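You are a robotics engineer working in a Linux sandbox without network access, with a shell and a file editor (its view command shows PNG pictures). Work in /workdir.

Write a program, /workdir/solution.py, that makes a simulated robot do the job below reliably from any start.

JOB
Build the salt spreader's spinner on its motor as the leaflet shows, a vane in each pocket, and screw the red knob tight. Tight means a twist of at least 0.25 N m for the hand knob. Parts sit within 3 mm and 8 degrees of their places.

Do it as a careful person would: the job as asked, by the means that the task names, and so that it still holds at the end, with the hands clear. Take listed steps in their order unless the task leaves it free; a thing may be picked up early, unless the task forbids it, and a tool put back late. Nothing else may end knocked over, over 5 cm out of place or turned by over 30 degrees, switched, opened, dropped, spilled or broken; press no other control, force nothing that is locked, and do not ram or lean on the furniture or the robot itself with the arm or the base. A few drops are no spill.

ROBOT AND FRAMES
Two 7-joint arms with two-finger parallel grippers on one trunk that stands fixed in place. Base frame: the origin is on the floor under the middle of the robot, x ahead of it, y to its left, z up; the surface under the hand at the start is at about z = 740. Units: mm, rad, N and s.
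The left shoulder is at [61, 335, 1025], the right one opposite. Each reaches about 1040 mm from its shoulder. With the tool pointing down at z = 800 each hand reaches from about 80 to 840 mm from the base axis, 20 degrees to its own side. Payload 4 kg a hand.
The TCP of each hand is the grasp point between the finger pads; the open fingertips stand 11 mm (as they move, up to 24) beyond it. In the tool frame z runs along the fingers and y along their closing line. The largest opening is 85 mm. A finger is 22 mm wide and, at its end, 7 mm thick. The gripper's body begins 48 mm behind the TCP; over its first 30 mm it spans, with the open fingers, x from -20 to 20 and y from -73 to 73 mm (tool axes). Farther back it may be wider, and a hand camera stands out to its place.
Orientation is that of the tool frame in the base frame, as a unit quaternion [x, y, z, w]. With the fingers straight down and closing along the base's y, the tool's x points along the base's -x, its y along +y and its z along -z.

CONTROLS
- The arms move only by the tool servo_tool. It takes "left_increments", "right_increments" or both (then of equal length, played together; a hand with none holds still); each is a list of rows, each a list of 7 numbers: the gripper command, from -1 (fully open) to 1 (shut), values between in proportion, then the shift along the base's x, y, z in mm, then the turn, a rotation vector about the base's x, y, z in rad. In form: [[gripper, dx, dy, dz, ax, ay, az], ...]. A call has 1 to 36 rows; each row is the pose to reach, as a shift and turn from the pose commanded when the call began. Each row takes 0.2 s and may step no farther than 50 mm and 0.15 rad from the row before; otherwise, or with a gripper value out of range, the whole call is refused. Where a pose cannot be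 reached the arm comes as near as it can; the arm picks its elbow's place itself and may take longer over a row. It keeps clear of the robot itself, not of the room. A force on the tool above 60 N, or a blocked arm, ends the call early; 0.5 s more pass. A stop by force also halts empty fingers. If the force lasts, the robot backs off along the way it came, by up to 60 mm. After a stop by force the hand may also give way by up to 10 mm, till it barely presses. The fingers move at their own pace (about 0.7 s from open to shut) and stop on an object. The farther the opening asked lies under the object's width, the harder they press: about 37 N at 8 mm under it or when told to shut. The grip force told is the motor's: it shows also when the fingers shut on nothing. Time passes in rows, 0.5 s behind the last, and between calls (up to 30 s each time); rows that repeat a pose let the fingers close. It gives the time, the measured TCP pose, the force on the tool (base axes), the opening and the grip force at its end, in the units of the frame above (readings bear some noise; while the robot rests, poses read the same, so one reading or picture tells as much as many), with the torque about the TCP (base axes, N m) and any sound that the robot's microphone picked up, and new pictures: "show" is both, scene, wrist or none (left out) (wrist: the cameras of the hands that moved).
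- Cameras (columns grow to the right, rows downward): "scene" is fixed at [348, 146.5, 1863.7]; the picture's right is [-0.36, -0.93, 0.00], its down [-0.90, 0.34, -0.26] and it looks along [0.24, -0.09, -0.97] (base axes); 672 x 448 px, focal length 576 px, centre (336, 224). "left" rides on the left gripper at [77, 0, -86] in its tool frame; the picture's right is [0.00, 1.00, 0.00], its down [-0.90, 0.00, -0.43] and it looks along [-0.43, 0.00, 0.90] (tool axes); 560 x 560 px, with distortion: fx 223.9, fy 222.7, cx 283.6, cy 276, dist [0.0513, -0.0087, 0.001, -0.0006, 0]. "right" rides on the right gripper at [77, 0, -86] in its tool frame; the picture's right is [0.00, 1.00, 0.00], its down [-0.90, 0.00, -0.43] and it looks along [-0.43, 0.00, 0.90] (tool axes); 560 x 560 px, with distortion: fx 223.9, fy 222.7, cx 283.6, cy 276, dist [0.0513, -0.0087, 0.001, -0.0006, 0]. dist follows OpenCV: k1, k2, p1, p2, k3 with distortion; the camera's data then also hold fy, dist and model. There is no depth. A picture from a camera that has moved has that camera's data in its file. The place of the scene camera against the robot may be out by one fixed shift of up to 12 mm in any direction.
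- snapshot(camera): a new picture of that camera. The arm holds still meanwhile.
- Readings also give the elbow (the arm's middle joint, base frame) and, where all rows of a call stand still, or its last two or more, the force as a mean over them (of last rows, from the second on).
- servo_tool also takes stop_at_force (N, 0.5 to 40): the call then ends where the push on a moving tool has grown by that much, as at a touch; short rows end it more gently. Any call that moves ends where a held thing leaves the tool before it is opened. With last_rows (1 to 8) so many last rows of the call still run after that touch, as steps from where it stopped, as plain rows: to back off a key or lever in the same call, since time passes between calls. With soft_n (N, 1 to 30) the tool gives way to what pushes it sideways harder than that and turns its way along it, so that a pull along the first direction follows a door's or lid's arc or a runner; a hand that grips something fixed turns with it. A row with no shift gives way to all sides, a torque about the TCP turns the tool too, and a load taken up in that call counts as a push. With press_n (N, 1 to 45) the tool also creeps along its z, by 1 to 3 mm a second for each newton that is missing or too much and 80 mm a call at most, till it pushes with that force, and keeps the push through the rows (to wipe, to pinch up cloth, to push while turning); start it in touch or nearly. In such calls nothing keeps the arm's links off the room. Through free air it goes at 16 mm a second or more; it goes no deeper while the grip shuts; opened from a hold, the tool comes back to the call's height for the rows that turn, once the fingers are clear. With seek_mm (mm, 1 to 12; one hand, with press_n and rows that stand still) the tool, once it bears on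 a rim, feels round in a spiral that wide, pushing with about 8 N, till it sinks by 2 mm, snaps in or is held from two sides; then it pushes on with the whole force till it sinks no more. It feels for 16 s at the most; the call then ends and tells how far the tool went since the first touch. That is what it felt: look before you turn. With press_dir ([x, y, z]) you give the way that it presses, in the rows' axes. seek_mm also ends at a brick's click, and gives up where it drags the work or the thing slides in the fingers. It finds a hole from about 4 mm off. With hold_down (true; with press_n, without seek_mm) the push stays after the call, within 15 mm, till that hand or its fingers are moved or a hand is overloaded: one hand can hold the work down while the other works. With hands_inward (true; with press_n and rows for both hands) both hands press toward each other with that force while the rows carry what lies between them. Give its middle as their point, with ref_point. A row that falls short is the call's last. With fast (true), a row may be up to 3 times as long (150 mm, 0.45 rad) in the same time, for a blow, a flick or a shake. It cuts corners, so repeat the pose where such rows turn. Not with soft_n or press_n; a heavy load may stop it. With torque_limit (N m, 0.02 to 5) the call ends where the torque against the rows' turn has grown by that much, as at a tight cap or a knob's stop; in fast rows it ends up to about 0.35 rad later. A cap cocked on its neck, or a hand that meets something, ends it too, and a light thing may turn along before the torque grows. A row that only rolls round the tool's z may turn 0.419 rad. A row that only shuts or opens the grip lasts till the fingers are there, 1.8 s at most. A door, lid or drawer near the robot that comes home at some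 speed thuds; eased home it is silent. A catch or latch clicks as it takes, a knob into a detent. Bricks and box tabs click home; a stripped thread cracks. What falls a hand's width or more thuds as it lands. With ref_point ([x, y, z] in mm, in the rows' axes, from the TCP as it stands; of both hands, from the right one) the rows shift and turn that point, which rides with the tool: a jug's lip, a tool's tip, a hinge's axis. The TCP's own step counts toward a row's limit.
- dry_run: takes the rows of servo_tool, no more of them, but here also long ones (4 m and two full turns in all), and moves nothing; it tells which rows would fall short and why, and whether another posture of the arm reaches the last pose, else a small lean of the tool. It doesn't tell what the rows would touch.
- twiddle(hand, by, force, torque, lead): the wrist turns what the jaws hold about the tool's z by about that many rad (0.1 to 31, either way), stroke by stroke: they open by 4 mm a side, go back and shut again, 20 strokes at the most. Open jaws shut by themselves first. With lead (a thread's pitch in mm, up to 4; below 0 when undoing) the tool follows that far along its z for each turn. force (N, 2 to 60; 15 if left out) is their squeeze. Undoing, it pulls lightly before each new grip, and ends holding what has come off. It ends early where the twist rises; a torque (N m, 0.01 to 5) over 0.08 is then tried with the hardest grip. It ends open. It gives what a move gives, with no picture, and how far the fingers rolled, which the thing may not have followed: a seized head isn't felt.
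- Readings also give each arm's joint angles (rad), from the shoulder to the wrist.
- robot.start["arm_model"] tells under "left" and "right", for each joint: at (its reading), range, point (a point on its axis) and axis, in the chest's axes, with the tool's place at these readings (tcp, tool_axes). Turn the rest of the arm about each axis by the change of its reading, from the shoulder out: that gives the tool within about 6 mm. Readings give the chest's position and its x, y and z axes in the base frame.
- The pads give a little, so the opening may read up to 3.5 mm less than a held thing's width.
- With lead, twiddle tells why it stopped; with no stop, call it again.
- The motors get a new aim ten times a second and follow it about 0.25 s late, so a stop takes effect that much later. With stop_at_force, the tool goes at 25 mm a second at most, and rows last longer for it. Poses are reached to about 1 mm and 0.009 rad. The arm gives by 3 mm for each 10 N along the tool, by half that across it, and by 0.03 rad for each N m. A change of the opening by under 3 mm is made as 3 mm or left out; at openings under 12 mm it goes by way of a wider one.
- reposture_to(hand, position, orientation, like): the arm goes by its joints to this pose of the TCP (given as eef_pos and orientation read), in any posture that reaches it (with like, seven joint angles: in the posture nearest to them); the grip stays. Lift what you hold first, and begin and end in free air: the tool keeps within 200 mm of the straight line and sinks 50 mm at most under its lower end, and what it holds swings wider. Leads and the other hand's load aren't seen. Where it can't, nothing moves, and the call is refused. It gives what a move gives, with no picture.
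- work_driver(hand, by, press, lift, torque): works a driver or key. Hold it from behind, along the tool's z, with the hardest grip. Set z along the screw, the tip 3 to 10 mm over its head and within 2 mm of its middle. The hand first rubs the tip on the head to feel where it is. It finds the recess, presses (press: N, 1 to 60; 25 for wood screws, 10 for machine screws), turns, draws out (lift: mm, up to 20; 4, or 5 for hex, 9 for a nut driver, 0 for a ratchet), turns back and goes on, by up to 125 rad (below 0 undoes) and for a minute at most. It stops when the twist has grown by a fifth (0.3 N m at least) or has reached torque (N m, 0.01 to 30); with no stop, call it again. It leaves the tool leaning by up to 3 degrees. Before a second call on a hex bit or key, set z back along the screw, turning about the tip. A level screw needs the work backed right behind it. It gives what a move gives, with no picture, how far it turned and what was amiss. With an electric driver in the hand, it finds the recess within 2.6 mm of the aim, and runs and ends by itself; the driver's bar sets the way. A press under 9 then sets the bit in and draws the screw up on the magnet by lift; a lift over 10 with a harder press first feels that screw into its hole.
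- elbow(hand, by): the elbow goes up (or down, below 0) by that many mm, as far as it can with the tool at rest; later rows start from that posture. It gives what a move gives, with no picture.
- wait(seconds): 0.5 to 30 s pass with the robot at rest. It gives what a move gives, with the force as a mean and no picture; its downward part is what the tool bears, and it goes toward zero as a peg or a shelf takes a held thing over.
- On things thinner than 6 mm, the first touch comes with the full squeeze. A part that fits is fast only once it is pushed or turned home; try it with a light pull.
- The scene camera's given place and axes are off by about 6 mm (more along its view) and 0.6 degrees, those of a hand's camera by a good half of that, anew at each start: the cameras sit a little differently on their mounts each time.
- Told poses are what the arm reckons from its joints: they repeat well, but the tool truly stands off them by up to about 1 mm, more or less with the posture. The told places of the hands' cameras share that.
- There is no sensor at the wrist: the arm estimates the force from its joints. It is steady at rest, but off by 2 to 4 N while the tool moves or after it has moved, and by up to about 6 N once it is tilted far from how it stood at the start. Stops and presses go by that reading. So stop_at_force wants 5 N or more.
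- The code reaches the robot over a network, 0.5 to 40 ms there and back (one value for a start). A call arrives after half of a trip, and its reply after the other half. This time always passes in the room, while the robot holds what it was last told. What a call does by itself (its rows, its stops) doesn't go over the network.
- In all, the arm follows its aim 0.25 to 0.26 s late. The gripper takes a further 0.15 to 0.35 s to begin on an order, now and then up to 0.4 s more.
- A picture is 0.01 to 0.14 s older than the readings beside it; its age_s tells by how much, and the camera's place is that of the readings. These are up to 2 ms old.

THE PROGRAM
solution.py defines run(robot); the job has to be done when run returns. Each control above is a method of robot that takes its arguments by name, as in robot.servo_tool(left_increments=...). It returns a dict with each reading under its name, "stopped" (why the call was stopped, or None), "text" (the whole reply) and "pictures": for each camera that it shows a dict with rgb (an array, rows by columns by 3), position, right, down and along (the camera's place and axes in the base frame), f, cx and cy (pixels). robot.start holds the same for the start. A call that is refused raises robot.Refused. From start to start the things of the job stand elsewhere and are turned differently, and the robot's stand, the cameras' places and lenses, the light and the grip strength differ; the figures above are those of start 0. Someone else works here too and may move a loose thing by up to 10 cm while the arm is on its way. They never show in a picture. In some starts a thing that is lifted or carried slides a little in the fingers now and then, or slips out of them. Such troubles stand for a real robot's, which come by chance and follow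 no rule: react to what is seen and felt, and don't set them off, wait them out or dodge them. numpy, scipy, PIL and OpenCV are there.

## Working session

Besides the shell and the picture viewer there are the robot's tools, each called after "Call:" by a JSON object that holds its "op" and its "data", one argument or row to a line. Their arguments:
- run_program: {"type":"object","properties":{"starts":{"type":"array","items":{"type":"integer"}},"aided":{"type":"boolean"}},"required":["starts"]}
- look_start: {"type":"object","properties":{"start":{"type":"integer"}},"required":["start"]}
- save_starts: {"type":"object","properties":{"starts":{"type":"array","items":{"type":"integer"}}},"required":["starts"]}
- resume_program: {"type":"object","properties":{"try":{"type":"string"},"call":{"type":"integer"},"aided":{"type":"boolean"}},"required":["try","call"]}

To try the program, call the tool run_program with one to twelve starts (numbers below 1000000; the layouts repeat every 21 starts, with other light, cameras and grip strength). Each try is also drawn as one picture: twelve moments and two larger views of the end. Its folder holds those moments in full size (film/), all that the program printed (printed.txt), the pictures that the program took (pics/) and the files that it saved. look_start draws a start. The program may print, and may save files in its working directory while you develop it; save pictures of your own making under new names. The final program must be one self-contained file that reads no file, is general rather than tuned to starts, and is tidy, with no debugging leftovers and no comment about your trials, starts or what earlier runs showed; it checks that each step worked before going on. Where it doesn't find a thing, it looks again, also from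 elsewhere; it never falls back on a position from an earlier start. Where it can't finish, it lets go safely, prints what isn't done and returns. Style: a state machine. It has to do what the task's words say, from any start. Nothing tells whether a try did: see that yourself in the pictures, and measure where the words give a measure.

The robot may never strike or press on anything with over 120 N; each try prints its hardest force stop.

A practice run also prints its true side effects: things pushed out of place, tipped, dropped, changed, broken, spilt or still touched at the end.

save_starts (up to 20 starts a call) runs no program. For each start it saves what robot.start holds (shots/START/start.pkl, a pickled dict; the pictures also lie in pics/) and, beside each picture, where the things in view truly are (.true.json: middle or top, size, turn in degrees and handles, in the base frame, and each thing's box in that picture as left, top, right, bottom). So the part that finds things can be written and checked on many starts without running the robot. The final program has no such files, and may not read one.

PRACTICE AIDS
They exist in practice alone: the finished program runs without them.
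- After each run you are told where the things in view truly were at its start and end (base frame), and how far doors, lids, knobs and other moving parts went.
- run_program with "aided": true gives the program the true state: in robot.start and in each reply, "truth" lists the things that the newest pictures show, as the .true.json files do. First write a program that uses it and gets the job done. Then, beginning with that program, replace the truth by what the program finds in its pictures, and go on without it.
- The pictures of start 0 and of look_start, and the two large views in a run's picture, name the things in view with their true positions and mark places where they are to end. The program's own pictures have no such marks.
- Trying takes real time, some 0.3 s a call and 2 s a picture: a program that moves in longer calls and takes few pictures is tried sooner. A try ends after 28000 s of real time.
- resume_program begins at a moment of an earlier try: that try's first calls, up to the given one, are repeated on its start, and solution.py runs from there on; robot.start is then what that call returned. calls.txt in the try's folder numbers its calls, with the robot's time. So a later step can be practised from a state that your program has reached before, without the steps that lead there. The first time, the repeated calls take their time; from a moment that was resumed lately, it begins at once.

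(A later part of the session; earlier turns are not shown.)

Call:
{"op": "run_program", "data": {
  "starts": [40,41,42,43,44,45,46,47,48,49,50,51],
  "aided": true
}}

```text
start 40: the program ran to its end; ended at 616 s after 331 calls; force stops 0; side effects: sp knob on the floor; picture: runs/015_start40/film.png
truly, at the start (base frame, mm): shaft seal middle [461.0, -105.0, 745.0], turned -54.0 degrees; drive hub middle [482.0, -225.0, 750.0], turned -56.0 degrees; spinner disc middle [620.0, 301.0, 752.0], turned -77.0 degrees; spinner vane middle [541.0, -82.0, 754.0], turned -21.0 degrees; spinner vane middle [607.0, -207.0, 754.0], turned -3.0 degrees; spinner vane middle [647.0, -154.0, 754.0], turned -1.0 degrees; spinner vane middle [726.0, -363.0, 754.0], turned -29.0 degrees; clamp cone middle [488.0, -345.0, 757.0], turned -102.0 degrees; salt agitator middle [741.0, -113.0, 749.0], turned -88.0 degrees; thrust washer middle [862.0, -288.0, 744.0], turned -88.0 degrees; hand knob middle [512.0, 77.0, 755.0], turned -120.0 degrees
truly, at the end (base frame, mm): spinner disc middle [660.0, 0.0, 827.0], turned -90.0 degrees; spinner vane middle [660.0, -55.0, 832.0], turned 89.0 degrees; spinner vane middle [716.0, -1.0, 832.0], turned -1.0 degrees; spinner vane middle [600.0, -21.0, 831.0], turned -5.0 degrees; spinner vane middle [661.0, 56.0, 832.0], turned 90.0 degrees; clamp cone middle [660.0, 0.0, 853.0], turned -161.0 degrees; salt agitator middle [605.0, -134.0, 749.0], turned 63.0 degrees; thrust washer middle [661.0, 0.0, 874.0], turned -70.0 degrees
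CARRY: dropped
vane [601.0, -21.0, 831.0] 93
CARRY: dropped
vane [659.0, -56.0, 832.0] 0
CARRY: dropped
cone [660.0, 0.0, 853.0] 4
CARRY: dropped
agitator [605.0, -134.0, 749.0] 180
CARRY: dropped
washer [659.0, 1.0, 874.0] 5
CARRY: dropped
knob [-4945.0, -1402.0, 21.0] 90
The spinner is built and its knob is tight.

start 41: the program crashed; ended at 182 s after 92 calls; force stops 0; side effects: none; picture: runs/015_start41/film.png
truly, at the start (base frame, mm): shaft seal middle [494.0, -44.0, 745.0], turned -65.0 degrees; drive hub middle [424.0, -132.0, 750.0], turned -94.0 degrees; spinner disc middle [629.0, 318.0, 752.0], turned -66.0 degrees; spinner vane middle [750.0, -172.0, 754.0], turned 14.0 degrees; spinner vane middle [701.0, -216.0, 754.0], turned 0.0 degrees; spinner vane middle [573.0, -222.0, 754.0], turned 5.0 degrees; spinner vane middle [741.0, -364.0, 754.0], turned 3.0 degrees; clamp cone middle [609.0, -378.0, 757.0], turned -116.0 degrees; salt agitator middle [654.0, -93.0, 749.0], turned -59.0 degrees; thrust washer middle [619.0, -177.0, 744.0], turned -84.0 degrees; hand knob middle [481.0, 38.0, 755.0], turned -85.0 degrees
truly, at the end (base frame, mm): shaft seal middle [661.0, 0.0, 790.0], turned -155.0 degrees; drive hub middle [660.0, 0.0, 805.0], turned -180.0 degrees; spinner disc middle [629.0, 318.0, 752.0], turned -66.0 degrees; spinner vane middle [750.0, -172.0, 754.0], turned 14.0 degrees; spinner vane middle [701.0, -216.0, 754.0], turned 0.0 degrees; spinner vane middle [573.0, -222.0, 754.0], turned 5.0 degrees; spinner vane middle [741.0, -364.0, 754.0], turned 3.0 degrees; clamp cone middle [609.0, -378.0, 757.0], turned -116.0 degrees; salt agitator middle [654.0, -93.0, 749.0], turned -59.0 degrees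; thrust washer middle [619.0, -177.0, 744.0], turned -84.0 degrees; hand knob middle [481.0, 38.0, 755.0], turned -85.0 degrees
GRASP: no room to take the agitator this way
agitator [654.0, -93.0, 749.0] 0
Traceback (most recent call last):
  File "solution.py", line 1853, in run
    def run(robot): _run(_Counted(robot))
                    ~~~~^^^^^^^^^^^^^^^^^
  File "solution.py", line 1811, in run
    Job(robot).run()
    ~~~~~~~~~~~~~~^^
  File "solution.py", line 1384, in run
    state = getattr(self, state.name.lower())()
  File "solution.py", line 1888, in g
    try: return f(self)
                ~^^^^^^
  File "solution.py", line 1528, in choose
    self.plan = best_plan(plans, step, bench, self.failures)
                ~~~~~~~~~^^^^^^^^^^^^^^^^^^^^^^^^^^^^^^^^^^^
  File "solution.py", line 1273, in best_plan
    plan.cost += best_release(plan, plan.held, step, bench)[0] / 2
                 ~~~~~~~~~~~~^^^^^^^^^^^^^^^^^^^^^^^^^^^^^^
  File "solution.py", line 1249, in best_release
    seat, rise = step.place(plan.hand.motor, bench), step.rise
                 ~~~~~~~~~~^^^^^^^^^^^^^^^^^^^^^^^^
  File "solution.py", line 1332, in place
    return bench.built["disc"].pose @ Pose(turn @ [POCKET_MIDDLE, 0, DISC_FACE - POCKET_DEPTH], turn)
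           ~~~~~~~~~~~^^^^^^^^
KeyError: 'disc'

start 42: the program crashed; ended at 180 s after 103 calls; force stops 0; side effects: none; picture: runs/015_start42/film.png
truly, at the start (base frame, mm): shaft seal middle [540.0, -212.0, 745.0], turned -90.0 degrees; drive hub middle [450.0, -138.0, 750.0], turned -112.0 degrees; spinner disc middle [619.0, 302.0, 752.0], turned -44.0 degrees; spinner vane middle [722.0, -110.0, 754.0], turned 28.0 degrees; spinner vane middle [769.0, -190.0, 754.0], turned -25.0 degrees; spinner vane middle [646.0, -241.0, 754.0], turned 20.0 degrees; spinner vane middle [716.0, -359.0, 754.0], turned 0.0 degrees; clamp cone middle [505.0, -331.0, 757.0], turned -76.0 degrees; salt agitator middle [629.0, -92.0, 749.0], turned -54.0 degrees; thrust washer middle [766.0, -266.0, 744.0], turned -81.0 degrees; hand knob middle [459.0, 15.0, 755.0], turned -121.0 degrees
truly, at the end (base frame, mm): shaft seal middle [540.0, -212.0, 745.0], turned -90.0 degrees; drive hub middle [559.0, -23.0, 750.0], turned -116.0 degrees; spinner disc middle [619.0, 302.0, 752.0], turned -44.0 degrees; spinner vane middle [722.0, -110.0, 754.0], turned 28.0 degrees; spinner vane middle [769.0, -190.0, 754.0], turned -25.0 degrees; spinner vane middle [646.0, -241.0, 754.0], turned 20.0 degrees; spinner vane middle [716.0, -359.0, 754.0], turned 0.0 degrees; clamp cone middle [505.0, -331.0, 757.0], turned -76.0 degrees; salt agitator middle [629.0, -92.0, 749.0], turned -54.0 degrees; thrust washer middle [766.0, -266.0, 744.0], turned -81.0 degrees; hand knob middle [459.0, 15.0, 755.0], turned -121.0 degrees
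GRASP: the seal is not in the fingers
seal [540.0, -212.0, 745.0] 0
CARRY: dropped
hub [559.0, -23.0, 750.0] 0
GRASP: no room to take the agitator this way
agitator [629.0, -92.0, 749.0] 0
Traceback (most recent call last):
  File "solution.py", line 1853, in run
    def run(robot): _run(_Counted(robot))
                    ~~~~^^^^^^^^^^^^^^^^^
  File "solution.py", line 1811, in run
    Job(robot).run()
    ~~~~~~~~~~~~~~^^
  File "solution.py", line 1384, in run
    state = getattr(self, state.name.lower())()
  File "solution.py", line 1888, in g
    try: return f(self)
                ~^^^^^^
  File "solution.py", line 1528, in choose
    self.plan = best_plan(plans, step, bench, self.failures)
                ~~~~~~~~~^^^^^^^^^^^^^^^^^^^^^^^^^^^^^^^^^^^
  File "solution.py", line 1273, in best_plan
    plan.cost += best_release(plan, plan.held, step, bench)[0] / 2
                 ~~~~~~~~~~~~^^^^^^^^^^^^^^^^^^^^^^^^^^^^^^
  File "solution.py", line 1249, in best_release
    seat, rise = step.place(plan.hand.motor, bench), step.rise
                 ~~~~~~~~~~^^^^^^^^^^^^^^^^^^^^^^^^
  File "solution.py", line 1332, in place
    return bench.built["disc"].pose @ Pose(turn @ [POCKET_MIDDLE, 0, DISC_FACE - POCKET_DEPTH], turn)
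           ~~~~~~~~~~~^^^^^^^^
KeyError: 'disc'

start 43: the program crashed; ended at 255 s after 139 calls; force stops 0; side effects: none; picture: runs/015_start43/film.png
truly, at the start (base frame, mm): shaft seal middle [587.0, -216.0, 745.0], turned -75.0 degrees; drive hub middle [464.0, -206.0, 750.0], turned -112.0 degrees; spinner disc middle [550.0, 256.0, 752.0], turned -90.0 degrees; spinner vane middle [553.0, -76.0, 754.0], turned -6.0 degrees; spinner vane middle [622.0, -163.0, 754.0], turned 1.0 degrees; spinner vane middle [700.0, -241.0, 754.0], turned 20.0 degrees; spinner vane middle [596.0, -327.0, 754.0], turned -8.0 degrees; clamp cone middle [440.0, -290.0, 757.0], turned -78.0 degrees; salt agitator middle [753.0, -153.0, 749.0], turned -66.0 degrees; thrust washer middle [825.0, -244.0, 744.0], turned -86.0 degrees; hand knob middle [473.0, 47.0, 755.0], turned -67.0 degrees
truly, at the end (base frame, mm): shaft seal middle [587.0, -215.0, 745.0], turned -75.0 degrees; spinner disc middle [660.0, 0.0, 817.0], turned -90.0 degrees; spinner vane middle [429.0, -180.0, 754.0], turned 120.0 degrees; spinner vane middle [622.0, -163.0, 754.0], turned 1.0 degrees; spinner vane middle [700.0, -241.0, 754.0], turned 20.0 degrees; spinner vane middle [596.0, -327.0, 754.0], turned -8.0 degrees; clamp cone middle [440.0, -290.0, 757.0], turned -78.0 degrees; salt agitator middle [753.0, -153.0, 749.0], turned -66.0 degrees; thrust washer middle [825.0, -244.0, 744.0], turned -86.0 degrees; hand knob middle [473.0, 47.0, 755.0], turned -67.0 degrees; leaflet middle [903.0, 196.0, 873.0], turned -93.0 degrees
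GRASP: the seal is not in the fingers
seal [587.0, -215.0, 745.0] 0
CHECK: the hub does not sit
hub [660.0, 0.0, 795.0] 0
CHECK: the disc does not sit
SEARCH: row 1 steps farther than a row can; nothing moved
SEARCH: the left hand did not get through: out of reach
disc unseen
Traceback (most recent call last):
  File "solution.py", line 1853, in run
    def run(robot): _run(_Counted(robot))
                    ~~~~^^^^^^^^^^^^^^^^^
  File "solution.py", line 1811, in run
    Job(robot).run()
    ~~~~~~~~~~~~~~^^
  File "solution.py", line 1384, in run
    state = getattr(self, state.name.lower())()
  File "solution.py", line 1888, in g
    try: return f(self)
                ~^^^^^^
  File "solution.py", line 1528, in choose
    self.plan = best_plan(plans, step, bench, self.failures)
                ~~~~~~~~~^^^^^^^^^^^^^^^^^^^^^^^^^^^^^^^^^^^
  File "solution.py", line 1273, in best_plan
    plan.cost += best_release(plan, plan.held, step, bench)[0] / 2
                 ~~~~~~~~~~~~^^^^^^^^^^^^^^^^^^^^^^^^^^^^^^
  File "solution.py", line 1249, in best_release
    seat, rise = step.place(plan.hand.motor, bench), step.rise
                 ~~~~~~~~~~^^^^^^^^^^^^^^^^^^^^^^^^
  File "solution.py", line 1332, in place
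    return bench.built["disc"].pose @ Pose(turn @ [POCKET_MIDDLE, 0, DISC_FACE - POCKET_DEPTH], turn)
           ~~~~~~~~~~~^^^^^^^^
KeyError: 'disc'

start 44: the program ran to its end; ended at 149 s after 78 calls; force stops 0; side effects: none; picture: runs/015_start44/film.png
truly, at the start (base frame, mm): shaft seal middle [566.0, -213.0, 745.0], turned -76.0 degrees; drive hub middle [450.0, -115.0, 750.0], turned -51.0 degrees; spinner disc middle [624.0, 315.0, 752.0], turned -57.0 degrees; spinner vane middle [711.0, -89.0, 754.0], turned 30.0 degrees; spinner vane middle [648.0, -217.0, 754.0], turned -21.0 degrees; spinner vane middle [749.0, -137.0, 754.0], turned 4.0 degrees; spinner vane middle [601.0, -332.0, 754.0], turned 19.0 degrees; clamp cone middle [489.0, -300.0, 757.0], turned -67.0 degrees; salt agitator middle [764.0, -227.0, 749.0], turned -48.0 degrees; thrust washer middle [877.0, -272.0, 744.0], turned -94.0 degrees; hand knob middle [581.0, -1.0, 755.0], turned -91.0 degrees
truly, at the end (base frame, mm): shaft seal middle [660.0, 0.0, 790.0], turned -135.0 degrees; drive hub middle [660.0, -1.0, 805.0], turned 180.0 degrees; spinner disc middle [624.0, 315.0, 752.0], turned -57.0 degrees; spinner vane middle [711.0, -89.0, 754.0], turned 30.0 degrees; spinner vane middle [648.0, -217.0, 754.0], turned -21.0 degrees; spinner vane middle [749.0, -137.0, 754.0], turned 4.0 degrees; spinner vane middle [601.0, -332.0, 754.0], turned 19.0 degrees; clamp cone middle [489.0, -300.0, 757.0], turned -67.0 degrees; salt agitator middle [764.0, -227.0, 749.0], turned -48.0 degrees; thrust washer middle [877.0, -272.0, 744.0], turned -94.0 degrees; hand knob middle [581.0, -1.0, 755.0], turned -91.0 degrees
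The hub is not where it was.
CHECK: no clear way for the right hand
SEARCH: no clear way for the right hand
SEARCH: no clear way for the right hand
SEARCH: no clear way for the right hand
SEARCH: no clear way for the right hand
SEARCH: no clear way for the right hand
SEARCH: no clear way for the right hand
SEARCH: no clear way for the right hand
SEARCH: no clear way for the right hand
SEARCH: no clear way for the right hand
SEARCH: no clear way for the right hand
SEARCH: no clear way for the right hand
SEARCH: no clear way for the right hand
SEARCH: no clear way for the right hand
FINISH: no clear way for the right hand
Not done: hub, disc, vane 1, vane 2, vane 3, vane 4, cone, agitator, washer, knob

start 45: the program ran to its end; ended at 582 s after 310 calls; force stops 0; side effects: none; picture: runs/015_start45/film.png
truly, at the start (base frame, mm): shaft seal middle [573.0, -167.0, 745.0], turned -98.0 degrees; drive hub middle [426.0, -163.0, 750.0], turned -50.0 degrees; spinner disc middle [596.0, 310.0, 752.0], turned -61.0 degrees; spinner vane middle [676.0, -139.0, 754.0], turned -15.0 degrees; spinner vane middle [666.0, -202.0, 754.0], turned -6.0 degrees; spinner vane middle [744.0, -244.0, 754.0], turned 1.0 degrees; spinner vane middle [646.0, -297.0, 754.0], turned -12.0 degrees; clamp cone middle [532.0, -246.0, 757.0], turned -116.0 degrees; salt agitator middle [761.0, -150.0, 749.0], turned -81.0 degrees; thrust washer middle [735.0, -349.0, 744.0], turned -115.0 degrees; hand knob middle [494.0, 71.0, 755.0], turned -100.0 degrees
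truly, at the end (base frame, mm): shaft seal middle [661.0, 0.0, 790.0], turned -173.0 degrees; drive hub middle [660.0, 0.0, 805.0], turned -90.0 degrees; spinner disc middle [660.0, 0.0, 827.0], turned -90.0 degrees; spinner vane middle [611.0, -377.0, 754.0], turned -29.0 degrees; spinner vane middle [473.0, 2.0, 754.0], turned -177.0 degrees; spinner vane middle [716.0, 0.0, 832.0], turned 0.0 degrees; spinner vane middle [660.0, 55.0, 832.0], turned 91.0 degrees; clamp cone middle [660.0, 0.0, 841.0], turned -133.0 degrees; salt agitator middle [695.0, -51.0, 833.0], turned -90.0 degrees; thrust washer middle [660.0, -1.0, 862.0], turned -116.0 degrees; hand knob middle [264.0, 21.0, 759.0], turned -13.0 degrees
CARRY: dropped
vane [611.0, -377.0, 754.0] 0
CHOOSE: no way to take the vane
vane [473.0, 2.0, 754.0] 180
CARRY: dropped
cone [660.0, -1.0, 841.0] 0
CARRY: dropped
agitator [695.0, -51.0, 833.0] 0
CARRY: dropped
washer [660.0, 0.0, 862.0] 0
CARRY: dropped
knob [264.0, 21.0, 759.0] 71
The spinner is built and its knob is tight.

start 46: the program ran to its end; ended at 871 s after 559 calls; force stops 0; side effects: sp knob on the floor; picture: runs/015_start46/film.png
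truly, at the start (base frame, mm): shaft seal middle [476.0, -28.0, 745.0], turned -119.0 degrees; drive hub middle [561.0, -227.0, 750.0], turned -65.0 degrees; spinner disc middle [579.0, 303.0, 752.0], turned -70.0 degrees; spinner vane middle [564.0, -38.0, 754.0], turned -1.0 degrees; spinner vane middle [772.0, -241.0, 754.0], turned -18.0 degrees; spinner vane middle [659.0, -184.0, 754.0], turned 28.0 degrees; spinner vane middle [593.0, -288.0, 754.0], turned -3.0 degrees; clamp cone middle [556.0, -370.0, 757.0], turned -59.0 degrees; salt agitator middle [652.0, -88.0, 749.0], turned -94.0 degrees; thrust washer middle [693.0, -273.0, 744.0], turned -85.0 degrees; hand knob middle [545.0, 97.0, 755.0], turned -54.0 degrees
truly, at the end (base frame, mm): spinner disc middle [660.0, -1.0, 827.0], turned -91.0 degrees; spinner vane middle [627.0, -85.0, 838.0], turned 89.0 degrees; spinner vane middle [565.0, 15.0, 838.0], turned 10.0 degrees; spinner vane middle [716.0, -2.0, 832.0], turned -1.0 degrees; spinner vane middle [661.0, 55.0, 832.0], turned 89.0 degrees; clamp cone middle [662.0, 0.0, 859.0], turned -73.0 degrees; salt agitator middle [430.0, -329.0, 749.0], turned -44.0 degrees; thrust washer middle [718.0, -120.0, 744.0], turned 131.0 degrees; hand knob middle [505.0, -530.0, 19.0], turned 122.0 degrees
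CARRY: dropped
vane [568.0, 12.0, 838.0] 0
CARRY: dropped
vane [627.0, -84.0, 838.0] 0
CARRY: dropped
cone [661.0, 0.0, 859.0] 8
GRASP: the right hand did not get through: stopped in row 6 (right hand): the held thing left the tool; the co
agitator [430.0, -329.0, 749.0] 0
CARRY: dropped
washer [718.0, -120.0, 744.0] 180
CARRY: dropped
knob [455.0, -505.0, 19.0] 71
The spinner is built and its knob is tight.

start 47: the program ran to its end; ended at 827 s after 424 calls; force stops 0; side effects: none; picture: runs/015_start47/film.png
truly, at the start (base frame, mm): shaft seal middle [477.0, -95.0, 745.0], turned -90.0 degrees; drive hub middle [462.0, -212.0, 750.0], turned -58.0 degrees; spinner disc middle [589.0, 274.0, 752.0], turned -95.0 degrees; spinner vane middle [548.0, -40.0, 754.0], turned 20.0 degrees; spinner vane middle [767.0, -242.0, 754.0], turned 20.0 degrees; spinner vane middle [617.0, -279.0, 754.0], turned 1.0 degrees; spinner vane middle [612.0, -219.0, 754.0], turned 13.0 degrees; clamp cone middle [607.0, -396.0, 757.0], turned -85.0 degrees; salt agitator middle [735.0, -137.0, 749.0], turned -82.0 degrees; thrust washer middle [849.0, -312.0, 744.0], turned -91.0 degrees; hand knob middle [509.0, 36.0, 755.0], turned -119.0 degrees
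truly, at the end (base frame, mm): spinner disc middle [660.0, 0.0, 827.0], turned -91.0 degrees; spinner vane middle [579.0, -159.0, 754.0], turned 89.0 degrees; spinner vane middle [716.0, -1.0, 832.0], turned -1.0 degrees; spinner vane middle [601.0, -27.0, 831.0], turned 0.0 degrees; spinner vane middle [661.0, 56.0, 832.0], turned 90.0 degrees; clamp cone middle [652.0, -55.0, 841.0], turned -85.0 degrees; salt agitator middle [660.0, 0.0, 848.0], turned -91.0 degrees; thrust washer middle [660.0, 0.0, 861.0], turned -75.0 degrees; hand knob middle [627.0, 31.0, 843.0], turned -143.0 degrees
CARRY: dropped
vane [601.0, -27.0, 831.0] 93
CARRY: dropped
vane [579.0, -159.0, 754.0] 0
CARRY: dropped
cone [653.0, -55.0, 841.0] 0
CARRY: dropped
agitator [660.0, 0.0, 848.0] 0
CARRY: dropped
washer [660.0, 0.0, 861.0] 0
CARRY: dropped
SEARCH: row 1 steps farther than a row can; nothing moved
SEARCH: the left hand did not get through: out of reach
SEARCH: row 1 steps farther than a row can; nothing moved
SEARCH: the left hand did not get through: out of reach
SEARCH: row 1 steps farther than a row can; nothing moved
SEARCH: the left hand did not get through: out of reach
SEARCH: row 1 steps farther than a row can; nothing moved
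SEARCH: the left hand did not get through: out of reach
SEARCH: row 1 steps farther than a row can; nothing moved
SEARCH: the left hand did not get through: out of reach
SEARCH: row 1 steps farther than a row can; nothing moved
SEARCH: the left hand did not get through: out of reach
SEARCH: row 1 steps farther than a row can; nothing moved
Not done: knob

start 48: the program crashed; ended at 255 s after 137 calls; force stops 0; side effects: none; picture: runs/015_start48/film.png
truly, at the start (base frame, mm): shaft seal middle [574.0, -155.0, 745.0], turned -71.0 degrees; drive hub middle [545.0, -248.0, 750.0], turned -76.0 degrees; spinner disc middle [588.0, 285.0, 752.0], turned -61.0 degrees; spinner vane middle [664.0, -126.0, 754.0], turned -22.0 degrees; spinner vane middle [652.0, -205.0, 754.0], turned 15.0 degrees; spinner vane middle [660.0, -277.0, 754.0], turned 6.0 degrees; spinner vane middle [599.0, -329.0, 754.0], turned 5.0 degrees; clamp cone middle [647.0, -404.0, 757.0], turned -100.0 degrees; salt agitator middle [763.0, -202.0, 749.0], turned -30.0 degrees; thrust washer middle [753.0, -333.0, 744.0], turned -104.0 degrees; hand knob middle [467.0, 46.0, 755.0], turned -89.0 degrees
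truly, at the end (base frame, mm): shaft seal middle [573.0, -155.0, 745.0], turned -71.0 degrees; spinner disc middle [660.0, 0.0, 817.0], turned -92.0 degrees; spinner vane middle [470.0, -379.0, 754.0], turned 0.0 degrees; spinner vane middle [652.0, -205.0, 754.0], turned 15.0 degrees; spinner vane middle [660.0, -277.0, 754.0], turned 6.0 degrees; spinner vane middle [599.0, -329.0, 754.0], turned 5.0 degrees; clamp cone middle [647.0, -404.0, 757.0], turned -100.0 degrees; salt agitator middle [763.0, -202.0, 749.0], turned -30.0 degrees; thrust washer middle [753.0, -333.0, 744.0], turned -104.0 degrees; hand knob middle [467.0, 46.0, 755.0], turned -89.0 degrees
GRASP: the seal is not in the fingers
seal [573.0, -155.0, 745.0] 0
CHECK: the hub does not sit
hub [660.0, 0.0, 795.0] 0
CHECK: the disc does not sit
disc unseen
Traceback (most recent call last):
  File "solution.py", line 1853, in run
    def run(robot): _run(_Counted(robot))
                    ~~~~^^^^^^^^^^^^^^^^^
  File "solution.py", line 1811, in run
    Job(robot).run()
    ~~~~~~~~~~~~~~^^
  File "solution.py", line 1384, in run
    state = getattr(self, state.name.lower())()
  File "solution.py", line 1888, in g
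    try: return f(self)
                ~^^^^^^
  File "solution.py", line 1528, in choose
    self.plan = best_plan(plans, step, bench, self.failures)
                ~~~~~~~~~^^^^^^^^^^^^^^^^^^^^^^^^^^^^^^^^^^^
  File "solution.py", line 1273, in best_plan
    plan.cost += best_release(plan, plan.held, step, bench)[0] / 2
                 ~~~~~~~~~~~~^^^^^^^^^^^^^^^^^^^^^^^^^^^^^^
  File "solution.py", line 1249, in best_release
    seat, rise = step.place(plan.hand.motor, bench), step.rise
                 ~~~~~~~~~~^^^^^^^^^^^^^^^^^^^^^^^^
  File "solution.py", line 1332, in place
    return bench.built["disc"].pose @ Pose(turn @ [POCKET_MIDDLE, 0, DISC_FACE - POCKET_DEPTH], turn)
           ~~~~~~~~~~~^^^^^^^^
KeyError: 'disc'

start 49: the program crashed; ended at 188 s after 92 calls; force stops 0; side effects: none; picture: runs/015_start49/film.png
truly, at the start (base frame, mm): shaft seal middle [488.0, -116.0, 745.0], turned -80.0 degrees; drive hub middle [471.0, -225.0, 750.0], turned -81.0 degrees; spinner disc middle [613.0, 285.0, 752.0], turned -55.0 degrees; spinner vane middle [780.0, -135.0, 754.0], turned -19.0 degrees; spinner vane middle [742.0, -247.0, 754.0], turned 19.0 degrees; spinner vane middle [584.0, -275.0, 754.0], turned -13.0 degrees; spinner vane middle [633.0, -190.0, 754.0], turned 32.0 degrees; clamp cone middle [672.0, -398.0, 757.0], turned -87.0 degrees; salt agitator middle [659.0, -99.0, 749.0], turned -68.0 degrees; thrust washer middle [728.0, -306.0, 744.0], turned -96.0 degrees; hand knob middle [496.0, 94.0, 755.0], turned -124.0 degrees
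truly, at the end (base frame, mm): shaft seal middle [659.0, 0.0, 790.0], turned -168.0 degrees; drive hub middle [660.0, 0.0, 805.0], turned -90.0 degrees; spinner disc middle [613.0, 285.0, 752.0], turned -55.0 degrees; spinner vane middle [780.0, -135.0, 754.0], turned -19.0 degrees; spinner vane middle [742.0, -247.0, 754.0], turned 19.0 degrees; spinner vane middle [584.0, -275.0, 754.0], turned -13.0 degrees; spinner vane middle [633.0, -190.0, 754.0], turned 32.0 degrees; clamp cone middle [672.0, -398.0, 757.0], turned -87.0 degrees; salt agitator middle [659.0, -99.0, 749.0], turned -68.0 degrees; thrust washer middle [728.0, -306.0, 744.0], turned -96.0 degrees; hand knob middle [496.0, 94.0, 755.0], turned -124.0 degrees
GRASP: no room to take the agitator this way
agitator [659.0, -99.0, 749.0] 0
Traceback (most recent call last):
  File "solution.py", line 1853, in run
    def run(robot): _run(_Counted(robot))
                    ~~~~^^^^^^^^^^^^^^^^^
  File "solution.py", line 1811, in run
    Job(robot).run()
    ~~~~~~~~~~~~~~^^
  File "solution.py", line 1384, in run
    state = getattr(self, state.name.lower())()
  File "solution.py", line 1888, in g
    try: return f(self)
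                ~^^^^^^
  File "solution.py", line 1528, in choose
    self.plan = best_plan(plans, step, bench, self.failures)
                ~~~~~~~~~^^^^^^^^^^^^^^^^^^^^^^^^^^^^^^^^^^^
  File "solution.py", line 1273, in best_plan
    plan.cost += best_release(plan, plan.held, step, bench)[0] / 2
                 ~~~~~~~~~~~~^^^^^^^^^^^^^^^^^^^^^^^^^^^^^^
  File "solution.py", line 1249, in best_release
    seat, rise = step.place(plan.hand.motor, bench), step.rise
                 ~~~~~~~~~~^^^^^^^^^^^^^^^^^^^^^^^^
  File "solution.py", line 1332, in place
    return bench.built["disc"].pose @ Pose(turn @ [POCKET_MIDDLE, 0, DISC_FACE - POCKET_DEPTH], turn)
           ~~~~~~~~~~~^^^^^^^^
KeyError: 'disc'

start 50: the program ran to its end; ended at 902 s after 458 calls; force stops 0; side effects: none; picture: runs/015_start50/film.png
truly, at the start (base frame, mm): shaft seal middle [493.0, -64.0, 745.0], turned -91.0 degrees; drive hub middle [430.0, -189.0, 750.0], turned -82.0 degrees; spinner disc middle [588.0, 264.0, 752.0], turned -88.0 degrees; spinner vane middle [619.0, -100.0, 754.0], turned -32.0 degrees; spinner vane middle [744.0, -170.0, 754.0], turned 15.0 degrees; spinner vane middle [569.0, -217.0, 754.0], turned 15.0 degrees; spinner vane middle [749.0, -362.0, 754.0], turned 12.0 degrees; clamp cone middle [519.0, -319.0, 757.0], turned -77.0 degrees; salt agitator middle [727.0, -88.0, 749.0], turned -57.0 degrees; thrust washer middle [669.0, -179.0, 744.0], turned -60.0 degrees; hand knob middle [604.0, 75.0, 755.0], turned -87.0 degrees
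truly, at the end (base frame, mm): spinner disc middle [660.0, 0.0, 827.0], turned -90.0 degrees; spinner vane middle [659.0, -70.0, 838.0], turned 95.0 degrees; spinner vane middle [660.0, 55.0, 832.0], turned 90.0 degrees; spinner vane middle [716.0, 0.0, 832.0], turned 0.0 degrees; spinner vane middle [606.0, -53.0, 838.0], turned 3.0 degrees; clamp cone middle [499.0, -291.0, 757.0], turned -86.0 degrees; salt agitator middle [582.0, -355.0, 749.0], turned -102.0 degrees; thrust washer middle [659.0, 2.0, 876.0], turned -65.0 degrees; hand knob middle [610.0, 25.0, 839.0], turned 142.0 degrees
CARRY: dropped
vane [604.0, -57.0, 838.0] 0
CARRY: dropped
vane [659.0, -71.0, 838.0] 0
CARRY: dropped
cone [499.0, -291.0, 757.0] 0
GRASP: the agitator is not between the fingers
agitator [582.0, -355.0, 749.0] 0
CARRY: dropped
washer [659.0, 2.0, 876.0] 40
CARRY: dropped
SEARCH: row 1 steps farther than a row can; nothing moved
SEARCH: the left hand did not get through: out of reach
SEARCH: row 1 steps farther than a row can; nothing moved
SEARCH: the left hand did not get through: out of reach
SEARCH: row 1 steps farther than a row can; nothing moved
SEARCH: the left hand did not get through: out of reach
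SEARCH: row 1 steps farther than a row can; nothing moved
SEARCH: the left hand did not get through: out of reach
SEARCH: row 1 steps farther than a row can; nothing moved
SEARCH: the left hand did not get through: out of reach
SEARCH: row 1 steps farther than a row can; nothing moved
SEARCH: the left hand did not get through: out of reach
SEARCH: row 1 steps farther than a row can; nothing moved
Not done: knob

start 51: the program ran to its end; ended at 661 s after 365 calls; force stops 0; side effects: none; picture: runs/015_start51/film.png
truly, at the start (base frame, mm): shaft seal middle [478.0, -100.0, 745.0], turned -67.0 degrees; drive hub middle [492.0, -241.0, 750.0], turned -109.0 degrees; spinner disc middle [577.0, 293.0, 752.0], turned -85.0 degrees; spinner vane middle [737.0, -146.0, 754.0], turned -2.0 degrees; spinner vane middle [619.0, -231.0, 754.0], turned 6.0 degrees; spinner vane middle [639.0, -131.0, 754.0], turned 3.0 degrees; spinner vane middle [631.0, -355.0, 754.0], turned -16.0 degrees; clamp cone middle [411.0, -277.0, 757.0], turned -91.0 degrees; salt agitator middle [750.0, -224.0, 749.0], turned -60.0 degrees; thrust washer middle [809.0, -309.0, 744.0], turned -87.0 degrees; hand knob middle [566.0, 12.0, 755.0], turned -74.0 degrees
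truly, at the end (base frame, mm): spinner disc middle [660.0, 0.0, 827.0], turned -90.0 degrees; spinner vane middle [681.0, -118.0, 747.0], turned -38.0 degrees; spinner vane middle [716.0, 0.0, 832.0], turned 0.0 degrees; spinner vane middle [511.0, -51.0, 747.0], turned 129.0 degrees; spinner vane middle [660.0, 56.0, 832.0], turned 90.0 degrees; clamp cone middle [625.0, -36.0, 848.0], turned -148.0 degrees; salt agitator middle [683.0, -60.0, 833.0], turned -83.0 degrees; thrust washer middle [660.0, 0.0, 843.0], turned -51.0 degrees; hand knob middle [388.0, 166.0, 755.0], turned -108.0 degrees
CARRY: dropped
SEARCH: no clear way for the right hand
vane [511.0, -51.0, 747.0] 93
CARRY: dropped
vane [681.0, -118.0, 747.0] 93
CARRY: dropped
cone [627.0, -32.0, 848.0] 16
CARRY: dropped
agitator [684.0, -60.0, 833.0] 0
CARRY: dropped
washer [660.0, 0.0, 843.0] 0
CARRY: dropped
knob [388.0, 166.0, 755.0] 180
The spinner is built and its knob is tight.
```

```bash
cd /workdir/runs; grep -h -B1 'seal is not in' 015_*/log.txt | grep gap | cut -c1-150; grep -h 'gap=[34][0-9.]* sq=[1-9]' 013_*/log.txt | head -0; for d in 013_* 015_*; do grep -m1 -B2 '^CARRY.*seal' $d/log.txt | head -1 | grep -o 'gap=[0-9.]* sq=[0-9.]*'; done | tr '\n' ';'; echo; grep -B9 -m1 'no clear way' 015_start44/log.txt | cut -c1-220; echo; grep -B7 -A7 -m1 'steps farther' 015_start47/log.txt | cut -c1-300; echo; grep -B4 -m1 'no clear way' 015_start51/log.txt | cut -c1-200;  grep -B2 -m1 'not between' 015_start50/log.txt | cut -c1-200
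```

```text
    r t=59 n=2 [ 539.  -216.5  766.4] h=1.31 l=0.58 err=[ 0.17  0.47 -0.22] F=[ 0.6 -1.3 -0.3] gap=40.5 sq=4.8 tq=-0.12 j=[-0.62  0.23  0.36  1.24]  
    r t=55 n=2 [ 584.4 -220.3  766.8] h=1.05 l=0.58 err=[-0.18 -0.1   0.18] F=[ 3.5  0.1 -1.4] gap=40.8 sq=5.0 tq=0.45 j=[-0.57  0.37  0.21  0.87]  
    r t=72 n=2 [ 573.2 -160.6  766.9] h=1.31 l=0.58 err=[0.4  0.55 0.28] F=[0.5 0.4 1.6] gap=40.9 sq=4.9 tq=0.03 j=[-0.34 -0.33  0.37  1.64]  
gap=40.0 sq=7.4;gap=40.2 sq=8.0;gap=40.3 sq=6.3;gap=40.3 sq=6.6;gap=40.2 sq=6.6;gap=40.7 sq=6.1;gap=40.3 sq=5.6;gap=40.8 sq=6.3;gap=40.2 sq=7.5;gap=40.8 sq=5.3;gap=39.6 sq=9.5;gap=40.0 sq=9.0;gap=39.9 sq=8.0;gap=40.3 sq=7.0;gap=40.4 sq=7.3;gap=40.5 sq=6.8;gap=40.5 sq=7.3;
    look 20 true [661.0, 0.0, 923.0] yaw 180.0 tilt 0 | mine [659.29   0.11 923.11] -89.8 tilt 0.3
    r t=116 n=2 [653.6   0.9 938.8] h=-0.15 l=0.58 err=[ 0.28 -0.04 -0.4 ] F=[-2.3 -1.7  0.4] gap=51.2 sq=40.8 tq=-0.02 j=[ 0.31 -1.93 -1.1   1.62]  
    r t=118 n=7 [653.6   1.  915. ] h=-0.15 l=0.58 err=[ 0.28  0.06 -0.09] F=[-0.1 -0.7 -1.2] gap=51.2 sq=40.9 tq=-0.17 j=[ 0.31 -1.9  -1.07  1.58] {'stop_at_force': 8} 
    r t=120 n=9 [653.3   0.9 903.1] h=-0.15 l=0.58 err=[-0.02 -0.04  0.01] F=[-0.2 -1.9 -0.8] gap=51.2 sq=40.8 tq=-0.01 j=[ 0.32 -1.88 -1.05  1.55] {'stop_at_force': 8} 
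    r t=125 n=22 [653.3   0.6 820.8] h=-0.15 l=0.58 err=[-0.02 -0.34  0.71] F=[-0.5 -0.8 -0.5] gap=51.2 sq=41.2 tq=-0.12 j=[ 0.34 -1.74 -0.96  1.38] {'stop_at_force': 14} 
CHECK @60 [hub]
    r t=126 n=2 [653.2   0.6 819.9] h=-0.15 l=0.58 err=[-0.12 -0.34 -0.19] F=[-1.1  0.3 -0.2] gap=65.2 sq=0.0 tq=0.08 j=[ 0.34 -1.74 -0.95  1.38]  
    r t=129 n=11 [653.1   0.6 937.7] h=-0.15 l=0.58 err=[-0.1  0.   0.8] F=[-1.1 -1.5 -1.2] gap=65.2 sq=0.0 tq=-0.22 j=[ 0.3  -1.92 -1.11  1.61]  
    look 21 true [660.0, -1.0, 805.0] yaw 180.0 tilt 0 | mine [659.04  -0.2  804.6 ] -89.8 tilt 0.3
CHECK: no clear way for the right hand

    l t=598 n=24 [642.8  27.6 989.7] h=-1.04 l=0.44 err=[ 0.16 -0.17  0.33] F=[-1.3 -0.5  0.2] gap=85.2 sq=0.0 tq=0.12 j=[ 0.42 -0.46  0.98  0.93]  
    look 94 [([627.0, 31.0, 843.0], -143.0, 71)]
    l t=602 n=17 [530.9 -73.2 923.1] h=-2.62 l=-0.60 err=[ 0.23 -0.07  0.15] F=[-1.5  0.8  0.6] gap=85.2 sq=0.0 tq=-0.06 j=[1.12 0.46 1.1  1.46]  
    look 95 [([627.0, 31.0, 843.0], -143.0, 71)]
    l t=604 n=6 [510.7   0.9 923.2] h=-3.14 l=-0.60 err=[-0.22  0.32  0.25] F=[-1.6  0.8  1.1] gap=85.2 sq=0.0 tq=-0.03 j=[1.04 0.71 0.52 1.72]  
    look 96 [([627.0, 31.0, 843.0], -143.0, 71)]
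    l t=608 n=22 [525.4  63.3 924. ] h=-0.94 l=-0.58 err=[ -3.15 -13.8    0.8 ] F=[-0.2  0.1  0.4] gap=85.2 sq=0.1 tq=0.01 j=[0.66 0.06 2.05 0.41]  left hand out of reach, approached as far as the arm can: row 19 (row 19: joint 6 at its end (1 is at the shoulder); short by 4.0 mm and 0.14 rad)
SEARCH: row 1 steps farther than a row can; nothing moved
RECOVER @321 [knob]
    l t=609 n=4 [525.1  63.3 931. ] h=-0.94 l=-0.57 err=[ -0.3   0.  -23. ] F=[ 0.2  0.6 -0.4] gap=85.2 sq=0.0 tq=0.26 j=[0.66 0.06 2.05 0.41]  left hand out of reach, approached as far as the arm can: row 1 (row 1: joint 6 at its end (1 is at the shoulder); short by 3.0 mm and 0.017 rad)
    l t=610 n=26 [526.3  65.3 931.4] h=-0.91 l=-0.57 err=[-132.04  -82.7     8.45] F=[-0.2  1.   0. ] gap=85.2 sq=0.0 tq=0.15 j=[0.65 0.05 2.05 0.39]  left hand out of reach, approached as far as the arm can: row 1 (row 1: joint 6 at its end (1 is at the shoulder); short by 4.0 mm and 0.087 rad)
    l t=610 n=21 [528.9  66.1 932. ] h=-0.88 l=-0.55 err=[-129.44  -81.9     9.05] F=[-1.   1.   0.7] gap=85.2 sq=0.0 tq=0.07 j=[0.63 0.08 2.05 0.35]  left hand out of reach, approached as far as the arm can: row 1 (row 1: joint 6 at its end (1 is at the shoulder); short by 6.0 mm and 0.087 rad)
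SEARCH: the left hand did not get through: out of reach
RECOVER @324 [knob]
    l t=611 n=4 [528.6  65.8 937.5] h=-0.87 l=-0.55 err=[ -0.3  -0.3 -24.5] F=[-0.3  1.7  0.3] gap=85.2 sq=0.1 tq=0.04 j=[0.62 0.07 2.06 0.36]  left hand out of reach, approached as far as the arm can: row 1 (row 1: joint 6 at its end (1 is at the shoulder); short by 4.0 mm and 0.017 rad)

    look 50 [([511.0, -51.0, 747.0], 129.0, 93)]
    r t=364 n=4 [454.1 -51.6 821.2] h=3.14 l=-0.60 err=[ 0.66 -0.6   1.53] F=[-3.4 -0.5  2.8] gap=84.8 sq=0.1 tq=0.15 j=[1.43 0.65 0.01 1.58]  
    r t=365 n=2 [453.2 -50.7 819. ] h=3.14 l=-0.61 err=[-0.24  0.3  -0.67] F=[-3.2 -0.5  3. ] gap=84.8 sq=0.0 tq=0.08 j=[ 1.45  0.64 -0.01  1.58]  
    look 51 [([511.0, -51.0, 747.0], 129.0, 93)]
SEARCH: no clear way for the right hand
    r t=545 n=9 [ 616.2 -295.2  772.4] h=1.07 l=0.50 err=[-0.34  0.03  0.62] F=[ 0.5 -0.4 -0.7] gap=44.9 sq=0.1 tq=0.12 j=[-0.56 -0.02  0.45  1.3 ] {'stop_at_force': 10} 
    look 78 true [582.0, -355.0, 749.0] yaw -102.0 tilt 0 | mine [ 619.14 -290.49  749.  ] 16.2 tilt 0.0
GRASP: the agitator is not between the fingers
```

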